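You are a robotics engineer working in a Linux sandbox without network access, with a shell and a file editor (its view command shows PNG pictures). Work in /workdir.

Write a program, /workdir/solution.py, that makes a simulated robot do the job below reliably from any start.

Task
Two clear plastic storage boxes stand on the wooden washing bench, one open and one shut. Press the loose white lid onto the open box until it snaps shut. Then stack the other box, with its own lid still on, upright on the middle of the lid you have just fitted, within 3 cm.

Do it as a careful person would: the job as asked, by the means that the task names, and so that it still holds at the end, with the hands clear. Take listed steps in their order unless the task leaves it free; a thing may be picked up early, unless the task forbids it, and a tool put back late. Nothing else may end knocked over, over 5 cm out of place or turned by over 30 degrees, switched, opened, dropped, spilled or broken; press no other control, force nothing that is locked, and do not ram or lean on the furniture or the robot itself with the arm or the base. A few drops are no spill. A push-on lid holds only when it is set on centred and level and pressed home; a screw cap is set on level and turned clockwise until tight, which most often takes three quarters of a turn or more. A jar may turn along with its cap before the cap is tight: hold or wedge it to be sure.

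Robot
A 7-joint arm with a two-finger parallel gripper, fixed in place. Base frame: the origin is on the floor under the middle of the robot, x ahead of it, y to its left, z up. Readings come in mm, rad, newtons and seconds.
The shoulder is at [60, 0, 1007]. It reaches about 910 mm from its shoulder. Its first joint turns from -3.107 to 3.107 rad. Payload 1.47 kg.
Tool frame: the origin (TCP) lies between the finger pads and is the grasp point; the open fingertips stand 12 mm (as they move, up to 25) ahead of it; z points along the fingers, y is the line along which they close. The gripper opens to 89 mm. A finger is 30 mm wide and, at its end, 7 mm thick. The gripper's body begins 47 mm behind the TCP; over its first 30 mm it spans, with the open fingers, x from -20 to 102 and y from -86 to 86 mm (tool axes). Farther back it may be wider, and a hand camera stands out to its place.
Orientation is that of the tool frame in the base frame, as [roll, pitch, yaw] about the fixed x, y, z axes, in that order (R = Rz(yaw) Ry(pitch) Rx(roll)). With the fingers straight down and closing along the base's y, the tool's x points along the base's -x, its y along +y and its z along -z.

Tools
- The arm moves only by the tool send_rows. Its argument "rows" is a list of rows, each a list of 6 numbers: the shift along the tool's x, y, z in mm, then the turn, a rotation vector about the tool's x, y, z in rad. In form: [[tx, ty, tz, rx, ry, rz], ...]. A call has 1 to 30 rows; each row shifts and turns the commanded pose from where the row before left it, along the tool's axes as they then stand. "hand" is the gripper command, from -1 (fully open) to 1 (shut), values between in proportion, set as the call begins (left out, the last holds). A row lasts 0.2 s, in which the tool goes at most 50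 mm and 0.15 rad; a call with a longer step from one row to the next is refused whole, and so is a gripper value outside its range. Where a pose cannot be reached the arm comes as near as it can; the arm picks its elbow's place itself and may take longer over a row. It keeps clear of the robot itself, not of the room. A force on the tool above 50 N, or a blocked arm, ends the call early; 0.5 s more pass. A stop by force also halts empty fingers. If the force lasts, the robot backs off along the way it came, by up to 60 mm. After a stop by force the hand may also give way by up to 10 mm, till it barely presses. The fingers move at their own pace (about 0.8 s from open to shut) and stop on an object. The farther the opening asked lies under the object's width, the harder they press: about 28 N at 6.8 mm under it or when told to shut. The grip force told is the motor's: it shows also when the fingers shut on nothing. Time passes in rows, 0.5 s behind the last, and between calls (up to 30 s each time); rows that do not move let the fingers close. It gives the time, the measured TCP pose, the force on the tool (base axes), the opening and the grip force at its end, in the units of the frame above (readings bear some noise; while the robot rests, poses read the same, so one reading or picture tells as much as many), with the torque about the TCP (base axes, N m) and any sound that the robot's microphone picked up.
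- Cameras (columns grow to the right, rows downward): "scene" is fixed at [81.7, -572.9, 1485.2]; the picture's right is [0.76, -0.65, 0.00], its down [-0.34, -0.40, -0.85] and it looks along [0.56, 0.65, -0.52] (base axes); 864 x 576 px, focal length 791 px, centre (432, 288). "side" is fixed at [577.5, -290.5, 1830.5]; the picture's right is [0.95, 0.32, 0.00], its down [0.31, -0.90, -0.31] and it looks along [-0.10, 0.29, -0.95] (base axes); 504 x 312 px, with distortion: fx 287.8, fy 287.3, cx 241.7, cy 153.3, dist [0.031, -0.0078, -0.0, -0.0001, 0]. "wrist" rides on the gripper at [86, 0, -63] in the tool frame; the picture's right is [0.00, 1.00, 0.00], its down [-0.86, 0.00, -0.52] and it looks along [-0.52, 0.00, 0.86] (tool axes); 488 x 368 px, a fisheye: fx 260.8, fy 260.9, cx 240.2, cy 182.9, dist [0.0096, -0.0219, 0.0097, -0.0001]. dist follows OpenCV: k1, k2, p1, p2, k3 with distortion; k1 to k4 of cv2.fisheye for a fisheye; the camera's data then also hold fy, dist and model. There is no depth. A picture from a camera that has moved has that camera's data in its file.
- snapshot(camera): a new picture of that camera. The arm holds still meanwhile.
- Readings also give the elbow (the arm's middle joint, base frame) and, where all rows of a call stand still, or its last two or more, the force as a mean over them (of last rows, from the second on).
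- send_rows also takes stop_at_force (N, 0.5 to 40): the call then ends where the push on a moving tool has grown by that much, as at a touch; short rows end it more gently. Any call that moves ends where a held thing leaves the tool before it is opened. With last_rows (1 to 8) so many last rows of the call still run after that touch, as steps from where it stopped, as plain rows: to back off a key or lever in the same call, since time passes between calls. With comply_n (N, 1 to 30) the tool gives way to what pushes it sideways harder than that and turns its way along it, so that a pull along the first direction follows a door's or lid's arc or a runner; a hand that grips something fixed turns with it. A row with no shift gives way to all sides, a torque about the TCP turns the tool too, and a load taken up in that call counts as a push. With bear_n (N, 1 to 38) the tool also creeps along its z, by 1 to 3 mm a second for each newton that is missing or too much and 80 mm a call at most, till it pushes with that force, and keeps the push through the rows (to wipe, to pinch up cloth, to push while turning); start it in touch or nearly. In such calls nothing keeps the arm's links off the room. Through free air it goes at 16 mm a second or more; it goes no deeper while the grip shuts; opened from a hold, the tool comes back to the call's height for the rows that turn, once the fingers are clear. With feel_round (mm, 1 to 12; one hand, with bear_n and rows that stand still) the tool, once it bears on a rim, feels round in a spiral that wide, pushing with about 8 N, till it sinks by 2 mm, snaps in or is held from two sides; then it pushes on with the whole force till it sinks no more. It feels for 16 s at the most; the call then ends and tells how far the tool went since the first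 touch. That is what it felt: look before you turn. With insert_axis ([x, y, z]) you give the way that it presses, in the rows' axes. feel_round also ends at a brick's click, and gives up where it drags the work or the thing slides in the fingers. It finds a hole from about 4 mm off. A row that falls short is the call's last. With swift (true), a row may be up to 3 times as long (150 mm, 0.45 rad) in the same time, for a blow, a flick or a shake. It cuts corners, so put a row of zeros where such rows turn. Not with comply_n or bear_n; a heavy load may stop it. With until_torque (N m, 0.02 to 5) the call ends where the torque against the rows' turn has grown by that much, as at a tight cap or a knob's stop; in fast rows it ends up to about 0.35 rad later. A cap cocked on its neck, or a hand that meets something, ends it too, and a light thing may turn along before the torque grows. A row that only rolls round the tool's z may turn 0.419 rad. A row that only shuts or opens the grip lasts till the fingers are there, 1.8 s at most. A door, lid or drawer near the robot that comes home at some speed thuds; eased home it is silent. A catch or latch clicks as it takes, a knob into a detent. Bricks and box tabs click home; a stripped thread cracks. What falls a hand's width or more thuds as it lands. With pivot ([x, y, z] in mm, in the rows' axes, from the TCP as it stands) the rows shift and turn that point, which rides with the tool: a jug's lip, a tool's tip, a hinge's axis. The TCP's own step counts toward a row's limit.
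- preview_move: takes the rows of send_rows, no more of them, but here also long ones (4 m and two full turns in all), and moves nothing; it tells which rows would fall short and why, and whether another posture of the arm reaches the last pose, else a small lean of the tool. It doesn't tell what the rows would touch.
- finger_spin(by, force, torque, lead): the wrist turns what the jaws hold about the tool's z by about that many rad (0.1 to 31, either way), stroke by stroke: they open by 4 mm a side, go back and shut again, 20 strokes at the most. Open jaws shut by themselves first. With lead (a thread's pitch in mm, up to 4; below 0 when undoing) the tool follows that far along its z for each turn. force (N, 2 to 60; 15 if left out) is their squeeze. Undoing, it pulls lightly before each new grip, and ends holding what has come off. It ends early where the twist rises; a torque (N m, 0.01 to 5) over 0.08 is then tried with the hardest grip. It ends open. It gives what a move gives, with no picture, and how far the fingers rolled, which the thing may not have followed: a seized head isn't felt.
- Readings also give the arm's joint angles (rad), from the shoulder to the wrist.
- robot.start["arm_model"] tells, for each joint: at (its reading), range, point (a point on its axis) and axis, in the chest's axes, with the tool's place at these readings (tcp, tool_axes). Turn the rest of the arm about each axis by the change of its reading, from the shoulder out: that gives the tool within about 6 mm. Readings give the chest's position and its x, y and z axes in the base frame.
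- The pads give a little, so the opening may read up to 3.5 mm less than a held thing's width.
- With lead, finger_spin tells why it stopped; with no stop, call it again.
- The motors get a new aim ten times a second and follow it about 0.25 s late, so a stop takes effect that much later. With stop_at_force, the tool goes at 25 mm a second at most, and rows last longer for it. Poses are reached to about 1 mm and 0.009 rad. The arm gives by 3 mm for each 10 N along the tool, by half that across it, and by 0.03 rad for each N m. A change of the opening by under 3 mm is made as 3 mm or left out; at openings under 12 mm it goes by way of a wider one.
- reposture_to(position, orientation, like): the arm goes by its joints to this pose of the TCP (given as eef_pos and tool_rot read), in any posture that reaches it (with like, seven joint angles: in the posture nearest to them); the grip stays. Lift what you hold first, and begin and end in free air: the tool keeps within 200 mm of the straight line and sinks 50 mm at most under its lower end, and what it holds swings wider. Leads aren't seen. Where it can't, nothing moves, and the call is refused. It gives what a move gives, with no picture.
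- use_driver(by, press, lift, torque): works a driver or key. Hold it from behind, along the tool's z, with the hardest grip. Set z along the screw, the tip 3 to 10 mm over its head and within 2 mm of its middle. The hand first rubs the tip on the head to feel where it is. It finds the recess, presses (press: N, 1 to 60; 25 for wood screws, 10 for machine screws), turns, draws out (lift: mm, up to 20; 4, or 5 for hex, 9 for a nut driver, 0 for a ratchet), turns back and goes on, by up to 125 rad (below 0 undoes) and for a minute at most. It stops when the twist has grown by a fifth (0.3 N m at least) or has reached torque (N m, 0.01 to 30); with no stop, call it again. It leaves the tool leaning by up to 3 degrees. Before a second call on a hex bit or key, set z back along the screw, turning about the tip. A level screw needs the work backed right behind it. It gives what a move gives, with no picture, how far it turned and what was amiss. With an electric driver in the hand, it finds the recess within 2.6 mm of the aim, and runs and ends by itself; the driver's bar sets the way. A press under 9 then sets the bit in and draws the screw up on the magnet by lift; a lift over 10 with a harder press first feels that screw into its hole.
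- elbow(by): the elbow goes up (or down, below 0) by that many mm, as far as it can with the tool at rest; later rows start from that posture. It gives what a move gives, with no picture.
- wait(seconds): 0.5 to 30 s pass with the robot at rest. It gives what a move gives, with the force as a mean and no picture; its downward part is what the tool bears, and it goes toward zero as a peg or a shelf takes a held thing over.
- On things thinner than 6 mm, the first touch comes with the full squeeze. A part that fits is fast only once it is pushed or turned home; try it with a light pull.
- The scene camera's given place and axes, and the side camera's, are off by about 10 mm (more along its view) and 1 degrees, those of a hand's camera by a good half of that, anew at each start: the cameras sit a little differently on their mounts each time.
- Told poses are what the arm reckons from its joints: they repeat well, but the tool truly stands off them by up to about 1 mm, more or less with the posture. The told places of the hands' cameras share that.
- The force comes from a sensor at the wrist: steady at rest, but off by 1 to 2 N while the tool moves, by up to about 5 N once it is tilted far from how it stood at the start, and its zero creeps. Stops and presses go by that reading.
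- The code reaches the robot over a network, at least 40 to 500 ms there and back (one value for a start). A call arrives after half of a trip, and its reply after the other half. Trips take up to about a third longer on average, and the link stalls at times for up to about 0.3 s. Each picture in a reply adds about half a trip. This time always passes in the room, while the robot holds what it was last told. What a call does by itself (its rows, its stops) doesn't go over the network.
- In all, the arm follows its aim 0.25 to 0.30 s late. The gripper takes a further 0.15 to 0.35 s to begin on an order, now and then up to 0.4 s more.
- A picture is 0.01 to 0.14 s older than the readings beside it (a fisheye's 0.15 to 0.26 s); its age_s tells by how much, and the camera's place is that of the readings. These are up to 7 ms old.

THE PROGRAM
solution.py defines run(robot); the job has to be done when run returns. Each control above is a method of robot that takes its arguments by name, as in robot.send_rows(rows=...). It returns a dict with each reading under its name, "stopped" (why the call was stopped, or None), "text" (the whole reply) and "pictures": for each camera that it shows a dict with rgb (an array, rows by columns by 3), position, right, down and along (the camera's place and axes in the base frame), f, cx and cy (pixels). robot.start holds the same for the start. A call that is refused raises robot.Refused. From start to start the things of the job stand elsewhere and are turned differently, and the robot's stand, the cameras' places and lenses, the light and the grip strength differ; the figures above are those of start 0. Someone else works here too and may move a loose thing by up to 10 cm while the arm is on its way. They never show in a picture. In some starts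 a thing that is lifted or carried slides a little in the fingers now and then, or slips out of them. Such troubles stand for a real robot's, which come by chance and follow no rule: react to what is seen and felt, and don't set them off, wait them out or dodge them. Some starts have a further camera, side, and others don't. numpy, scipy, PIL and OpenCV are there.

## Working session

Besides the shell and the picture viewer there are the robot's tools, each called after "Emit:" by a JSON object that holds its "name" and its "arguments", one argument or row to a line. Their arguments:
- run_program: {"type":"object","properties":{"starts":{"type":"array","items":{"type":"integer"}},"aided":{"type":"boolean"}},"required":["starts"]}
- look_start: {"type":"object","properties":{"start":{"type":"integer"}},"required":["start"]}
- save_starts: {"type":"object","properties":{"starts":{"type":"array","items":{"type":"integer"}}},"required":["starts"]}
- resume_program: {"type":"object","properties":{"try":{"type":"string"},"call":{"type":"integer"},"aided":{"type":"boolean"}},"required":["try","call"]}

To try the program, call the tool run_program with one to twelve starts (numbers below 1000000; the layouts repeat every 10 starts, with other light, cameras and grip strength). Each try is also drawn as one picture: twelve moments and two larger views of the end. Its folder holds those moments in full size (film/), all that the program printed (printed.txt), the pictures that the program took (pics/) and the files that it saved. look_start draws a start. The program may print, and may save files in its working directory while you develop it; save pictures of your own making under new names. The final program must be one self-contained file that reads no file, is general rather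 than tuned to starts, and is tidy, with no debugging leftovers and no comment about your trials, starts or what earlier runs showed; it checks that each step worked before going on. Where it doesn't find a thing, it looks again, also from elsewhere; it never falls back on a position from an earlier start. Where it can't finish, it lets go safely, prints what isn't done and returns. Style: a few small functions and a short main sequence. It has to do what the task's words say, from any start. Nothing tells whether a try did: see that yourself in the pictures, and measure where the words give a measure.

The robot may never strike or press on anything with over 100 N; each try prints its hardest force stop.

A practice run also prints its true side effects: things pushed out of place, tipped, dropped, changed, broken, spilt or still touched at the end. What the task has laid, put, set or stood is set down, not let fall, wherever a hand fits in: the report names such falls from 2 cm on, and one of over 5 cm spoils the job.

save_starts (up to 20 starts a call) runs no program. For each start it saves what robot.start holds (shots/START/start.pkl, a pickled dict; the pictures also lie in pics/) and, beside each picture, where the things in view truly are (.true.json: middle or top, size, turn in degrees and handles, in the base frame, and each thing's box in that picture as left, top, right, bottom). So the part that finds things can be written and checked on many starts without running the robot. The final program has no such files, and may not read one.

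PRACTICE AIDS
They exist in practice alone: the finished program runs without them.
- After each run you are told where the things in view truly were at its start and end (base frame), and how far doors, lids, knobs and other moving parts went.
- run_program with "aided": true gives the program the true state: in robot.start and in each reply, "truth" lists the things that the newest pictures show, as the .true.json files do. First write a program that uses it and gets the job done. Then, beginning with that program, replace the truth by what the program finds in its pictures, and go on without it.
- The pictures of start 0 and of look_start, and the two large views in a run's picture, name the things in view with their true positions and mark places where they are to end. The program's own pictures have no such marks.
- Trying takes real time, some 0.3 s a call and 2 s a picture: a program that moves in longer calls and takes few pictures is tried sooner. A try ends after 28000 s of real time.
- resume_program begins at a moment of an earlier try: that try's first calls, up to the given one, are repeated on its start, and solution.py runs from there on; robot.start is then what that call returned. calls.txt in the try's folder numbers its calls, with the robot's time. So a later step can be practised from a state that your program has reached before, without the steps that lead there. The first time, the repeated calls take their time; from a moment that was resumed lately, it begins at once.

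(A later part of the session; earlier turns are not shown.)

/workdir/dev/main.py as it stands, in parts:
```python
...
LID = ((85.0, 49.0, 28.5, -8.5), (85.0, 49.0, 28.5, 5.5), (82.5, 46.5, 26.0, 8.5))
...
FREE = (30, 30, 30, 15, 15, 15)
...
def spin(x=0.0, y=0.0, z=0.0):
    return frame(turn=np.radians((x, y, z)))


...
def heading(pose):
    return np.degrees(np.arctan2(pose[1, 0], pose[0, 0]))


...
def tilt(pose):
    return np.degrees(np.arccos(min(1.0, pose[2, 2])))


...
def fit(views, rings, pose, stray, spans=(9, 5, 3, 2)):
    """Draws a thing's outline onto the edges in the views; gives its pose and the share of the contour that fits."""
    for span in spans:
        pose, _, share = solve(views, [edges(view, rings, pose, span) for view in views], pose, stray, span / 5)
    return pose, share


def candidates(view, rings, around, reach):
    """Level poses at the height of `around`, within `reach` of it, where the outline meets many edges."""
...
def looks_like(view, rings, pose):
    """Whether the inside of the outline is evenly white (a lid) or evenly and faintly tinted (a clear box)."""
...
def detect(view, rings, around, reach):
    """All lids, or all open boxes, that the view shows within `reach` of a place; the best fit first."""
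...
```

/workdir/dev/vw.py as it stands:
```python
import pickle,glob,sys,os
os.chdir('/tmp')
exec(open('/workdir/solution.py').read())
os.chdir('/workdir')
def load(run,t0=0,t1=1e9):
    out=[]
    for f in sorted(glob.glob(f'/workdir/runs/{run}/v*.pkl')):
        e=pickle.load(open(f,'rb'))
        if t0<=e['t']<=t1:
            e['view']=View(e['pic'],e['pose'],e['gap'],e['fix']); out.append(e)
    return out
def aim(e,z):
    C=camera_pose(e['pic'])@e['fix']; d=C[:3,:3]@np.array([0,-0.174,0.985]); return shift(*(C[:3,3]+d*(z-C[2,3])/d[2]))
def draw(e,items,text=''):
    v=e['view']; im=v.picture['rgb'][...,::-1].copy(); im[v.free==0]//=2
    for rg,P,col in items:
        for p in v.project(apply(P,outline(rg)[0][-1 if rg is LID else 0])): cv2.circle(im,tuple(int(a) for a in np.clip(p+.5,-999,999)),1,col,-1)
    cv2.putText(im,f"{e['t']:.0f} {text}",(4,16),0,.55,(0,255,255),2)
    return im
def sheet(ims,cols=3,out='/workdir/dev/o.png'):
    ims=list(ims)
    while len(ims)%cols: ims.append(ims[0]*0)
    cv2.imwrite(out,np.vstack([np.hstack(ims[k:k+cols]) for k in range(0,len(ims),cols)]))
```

View /workdir/dev/o.png

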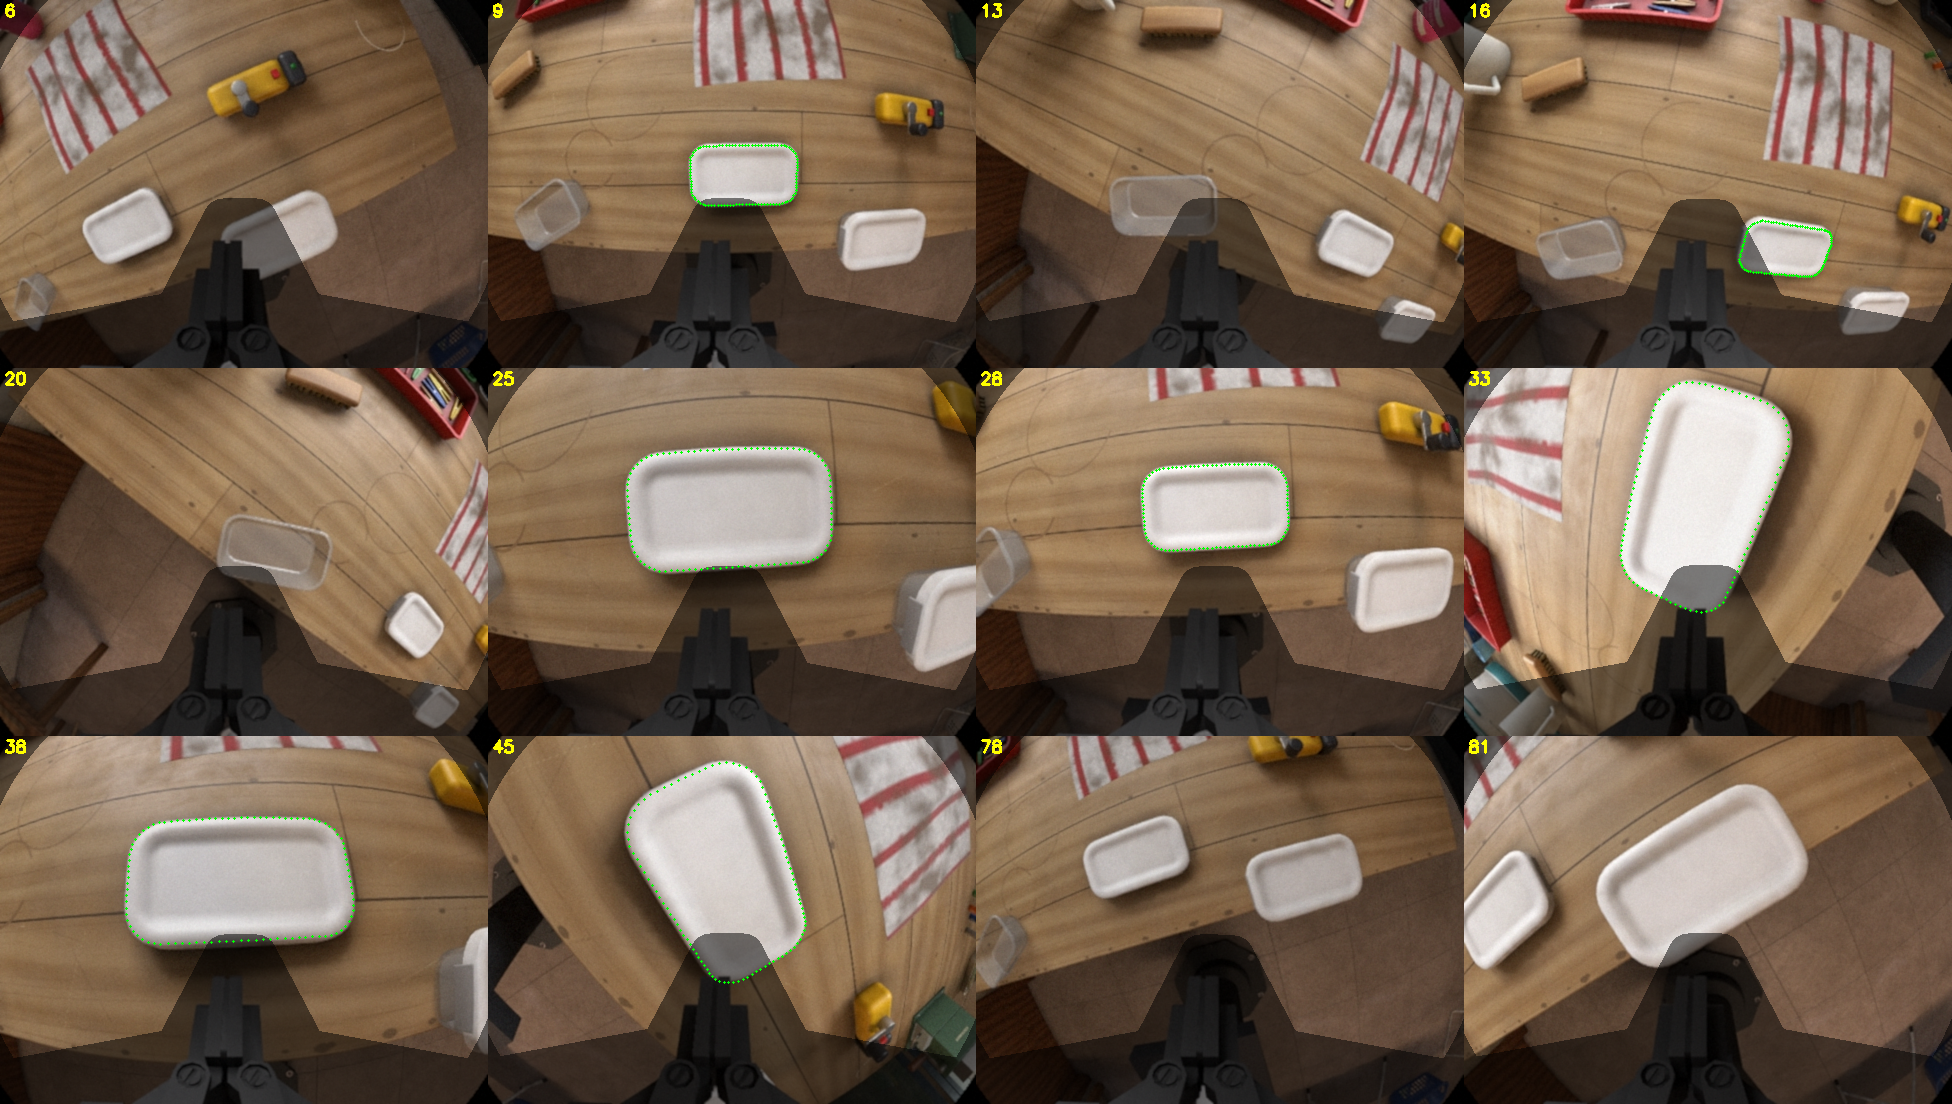

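```bash
cd /workdir && cat > dev/t8.py <<'EOF'
exec(open('/workdir/dev/vw.py').read())
for e in load('012_start4',0,21):
    v=e['view']; print(round(e['t']),[np.r_[P[:3,3],heading(P),tilt(P)] for P in detect(v,LID,aim(e,890),330)])
E=load('012_start2',60,135); ims=[]
for e in E[:12]:
    v=e['view']; A=aim(e,890); it=[]; o=[]
    for g in candidates(v,LID,A,130)[:3]:
        it.append((LID,g,(0,0,255)))
        r=[]
        for lean in spin(), spin(x=30), spin(x=-30), spin(y=20), spin(y=-20):
            P,q=fit([v],LID,g@lean,FREE,(20,14,9,5,3,2)); r.append((round(q,2),round(tilt(P)),looks_like(v,LID,P),P))
        b=max(r,key=lambda a:a[0]); it.append((LID,b[3],(0,255,0))) if b[0]>.6 else None
        o.append((looks_like(v,LID,g),[a[:2] for a in r],b[2]))
    print(round(e['t']),str(o).replace('np.float64','').replace('np.','').replace(' ',''))
    ims.append(draw(e,it))
sheet(ims,4)
EOF
python3 dev/t8.py
```

```text
6 [array([604.6, -22.2, 869.4,  91. ,   0.7])]
9 [array([605.2, -25.3, 866.5,  91.2,   3.4]), array([ 504.5, -271.3,  914.3,   89.7,    3. ])]
13 [array([608.5, -32.2, 871.3,  90.3,   6.8])]
16 [array([607.2, -28.9, 869.7,  90.5,   4. ])]
20 []
63 [(True_,[((0.9),16),((0.9),16),((0.9),16),((0.9),16),((0.9),16)],True_),(True_,[((0.67),20),((0.68),20),((0.59),22),((0.68),20),((0.67),20)],True_),(False_,[((0.46),17),((0.51),40),((0.42),15),((0.42),19),((0.41),14)],False_)]
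67 [(True_,[((0.54),13),((0.54),13),((0.54),13),((1.0),16),((1.0),16)],True_),(True_,[((1.0),16),((1.0),16),((1.0),16),((1.0),16),((1.0),16)],True_),(True_,[((0.39),34),((0.42),50),((0.39),33),((0.37),25),((0.42),51)],True_)]
71 [(True_,[((0.53),21),((0.51),21),((0.89),25),((0.51),12),((0.52),39)],True_),(True_,[((0.6),42),((0.56),43),((0.66),11),((0.62),14),((0.59),16)],True_),(False_,[((0.34),15),((0.32),7),((0.63),59),((0.29),22),((0.29),48)],False_)]
84 [(False_,[((0.38),9),((0.39),6),((0.41),49),((0.39),15),((0.42),37)],False_),(False_,[((0.48),14),((0.86),49),((0.4),26),((0.86),49),((0.48),9)],True_),(False_,[((0.53),2),((0.53),2),((0.52),2),((0.38),46),((0.52),2)],False_)]
88 [(True_,[((0.47),27),((0.47),28),((0.54),43),((0.48),27),((0.36),28)],True_),(False_,[((0.57),2),((0.57),2),((0.56),2),((0.57),2),((0.58),2)],False_),(True_,[((0.37),35),((0.39),42),((0.38),35),((0.4),32),((0.57),40)],False_)]
108 [(True_,[((0.64),36),((0.94),50),((0.64),36),((0.64),36),((0.64),36)],True_),(False_,[((0.53),27),((0.31),86),((0.54),57),((0.55),28),((0.66),6)],False_),(False_,[((0.51),46),((0.49),44),((0.52),46),((0.4),72),((0.51),47)],False_)]
110 [(True_,[((0.49),34),((0.49),34),((0.54),46),((0.51),34),((0.39),42)],True_),(False_,[((0.49),23),((0.52),24),((0.51),23),((0.52),23),((0.51),24)],False_),(True_,[((0.4),35),((0.43),42),((0.38),34),((0.36),35),((0.46),42)],False_)]
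113 [(True_,[((0.67),40),((0.95),49),((0.67),40),((0.67),40),((0.95),49)],True_),(True_,[((0.48),43),((0.49),42),((0.45),55),((0.41),31),((0.54),46)],True_),(False_,[((0.76),25),((0.56),62),((0.74),25),((0.77),25),((0.72),25)],False_)]
117 [(True_,[((0.38),23),((0.5),34),((0.55),46),((0.5),34),((0.4),41)],True_),(False_,[((0.48),23),((0.48),23),((0.53),34),((0.47),24),((0.49),23)],False_),(True_,[((0.4),34),((0.47),41),((0.36),34),((0.39),33),((0.51),42)],False_)]
120 [(False_,[((0.58),27),((0.39),53),((0.58),28),((0.58),27),((0.61),42)],False_),(True_,[((0.61),10),((0.61),10),((0.49),44),((0.61),10),((0.44),24)],False_),(False_,[((0.21),41),((0.45),62),((0.38),44),((0.29),32),((0.47),52)],False_)]
123 [(True_,[((0.49),35),((0.52),35),((0.54),46),((0.51),35),((0.41),39)],True_),(False_,[((0.53),23),((0.53),23),((0.53),36),((0.49),37),((0.53),23)],False_),(True_,[((0.38),37),((0.47),41),((0.42),38),((0.4),34),((0.49),43)],False_)]
128 [(True_,[((1.0),2),((0.97),10),((1.0),2),((1.0),2),((1.0),2)],True_),(True_,[((0.36),62),((1.0),2),((1.0),2),((0.52),55),((1.0),2)],True_),(True_,[((0.73),41),((0.73),41),((0.73),41),((1.0),2),((0.73),41)],True_)]
```

View /workdir/dev/o.png

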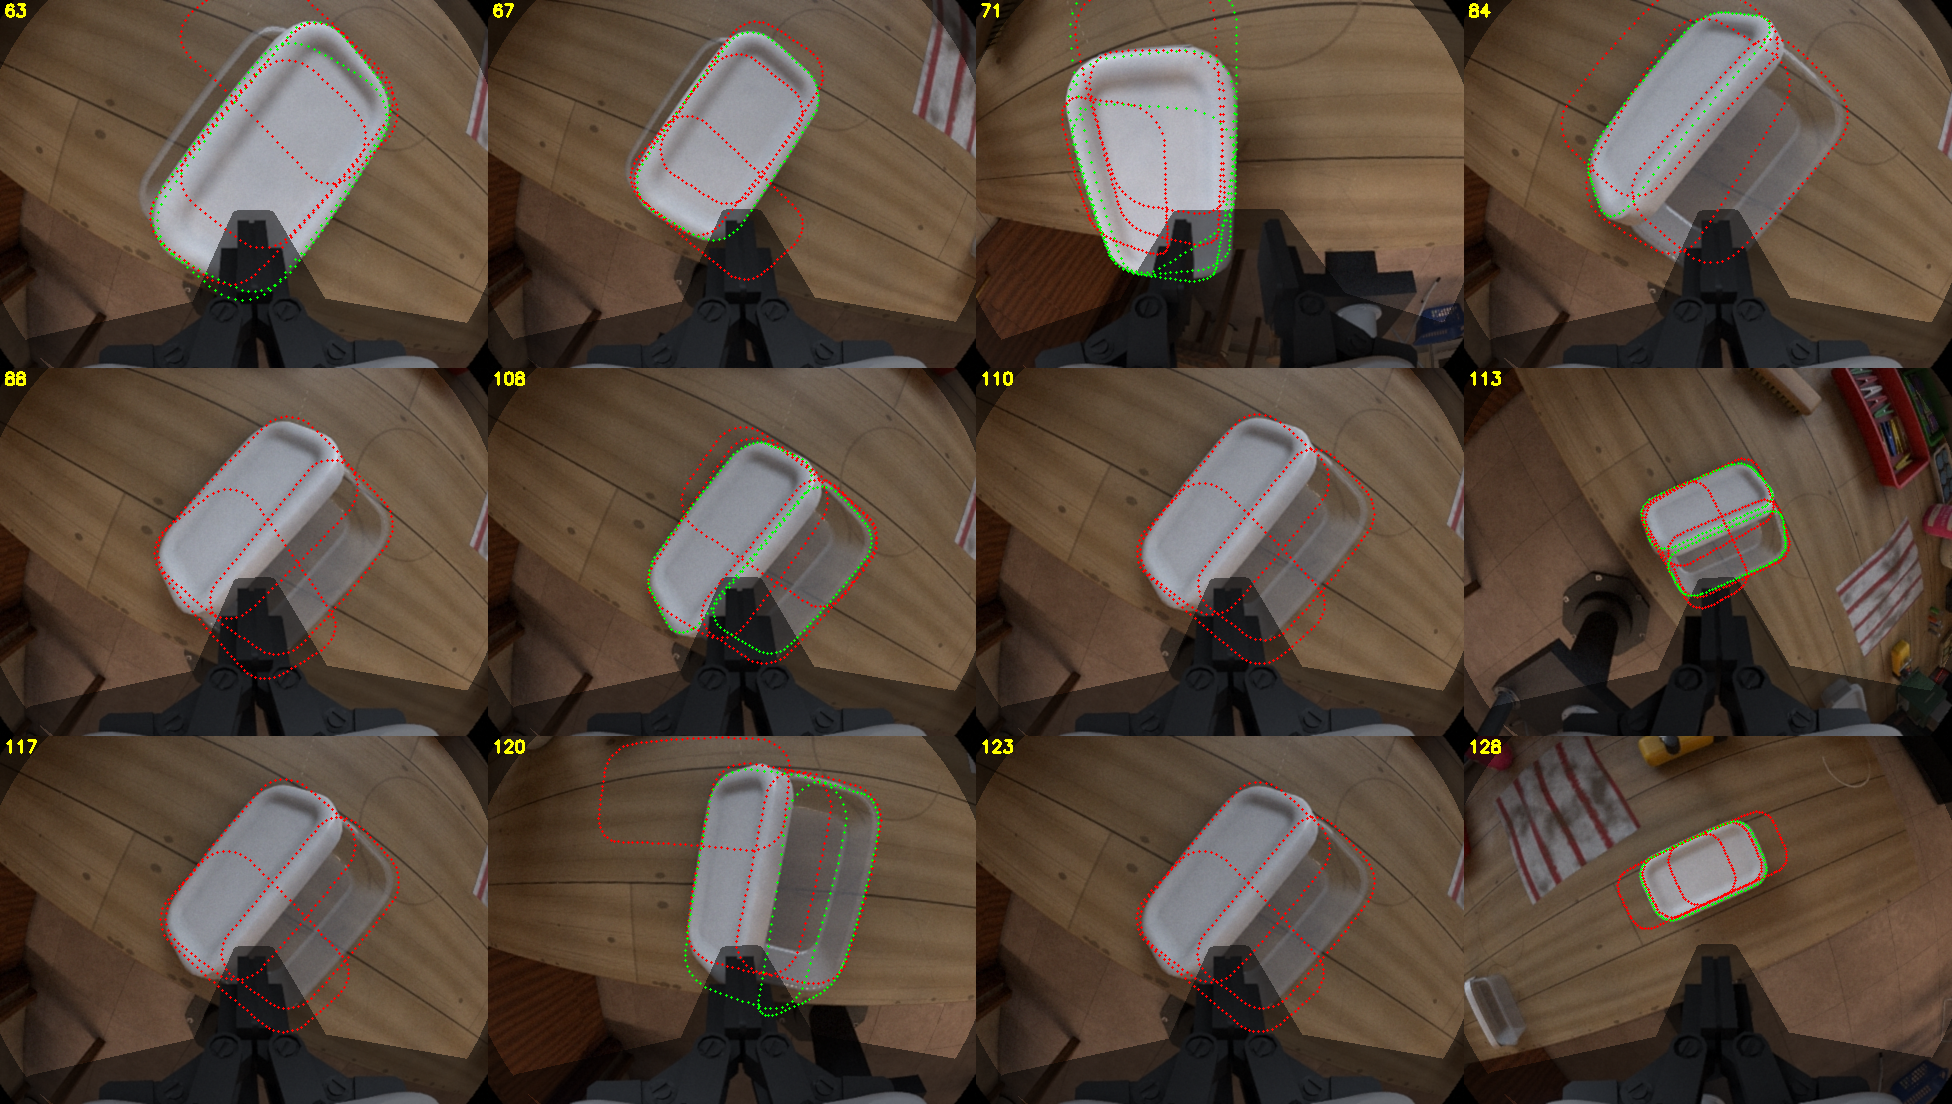

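```bash
cd /workdir && python3 - <<'EOF'
import pickle,glob
for s in range(0,20):
    d=pickle.load(open(f'shots/{s}/start.pkl','rb')); print(s,[round(v) for v in d['chest position']],[round(v) for v in d['eef_pos']],list(d['pictures']),end=' | ')
EOF
echo; python3 -c "
import json
for t in json.load(open('/workdir/shots/7/pics/000_scene.true.json')) if False else []: print(t)"; ls shots/7 shots/7/pics; grep -l "" runs/00*/solution.py | xargs grep -n -i "drag\|slide the box\|wall" | head
```

```text
0 [0, 0, 1007] [379, 18, 1114] ['scene', 'wrist', 'side'] | 1 [0, 0, 1007] [393, 144, 1146] ['scene', 'wrist', 'side'] | 2 [0, 0, 1007] [417, 31, 1194] ['scene', 'wrist', 'side'] | 3 [0, 0, 1007] [307, 94, 1172] ['scene', 'wrist', 'side'] | 4 [0, 0, 1007] [342, 360, 1126] ['scene', 'wrist', 'side'] | 5 [0, 0, 1007] [459, -62, 1110] ['scene', 'wrist', 'side'] | 6 [0, 0, 1007] [379, 265, 1090] ['scene', 'wrist', 'side'] | 7 [0, 0, 1007] [429, -255, 1163] ['scene', 'wrist', 'side'] | 8 [0, 0, 1007] [359, -292, 1136] ['scene', 'wrist', 'side'] | 9 [0, 0, 1007] [375, 114, 1120] ['scene', 'wrist', 'side'] | 10 [0, 0, 1007] [365, 141, 1101] ['scene', 'wrist', 'side'] | 11 [0, 0, 1007] [375, -296, 1104] ['scene', 'wrist', 'side'] | 12 [0, 0, 1007] [397, -249, 1128] ['scene', 'wrist', 'side'] | 13 [0, 0, 1007] [410, -194, 1179] ['scene', 'wrist', 'side'] | 14 [0, 0, 1007] [391, -12, 1108] ['scene', 'wrist', 'side'] | 15 [0, 0, 1007] [286, 322, 1181] ['scene', 'wrist', 'side'] | 16 [0, 0, 1007] [465, -185, 1114] ['scene', 'wrist', 'side'] | 17 [0, 0, 1007] [378, 119, 1086] ['scene', 'wrist', 'side'] | 18 [0, 0, 1007] [406, -69, 1151] ['scene', 'wrist', 'side'] | 19 [0, 0, 1007] [378, -104, 1115] ['scene', 'wrist', 'side'] | 
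shots/7:
pics
start.pkl

shots/7/pics:
000_scene.json
000_scene.png
000_scene.true.json
000_side.json
000_side.png
000_side.true.json
000_wrist.json
000_wrist.png
000_wrist.true.json
```

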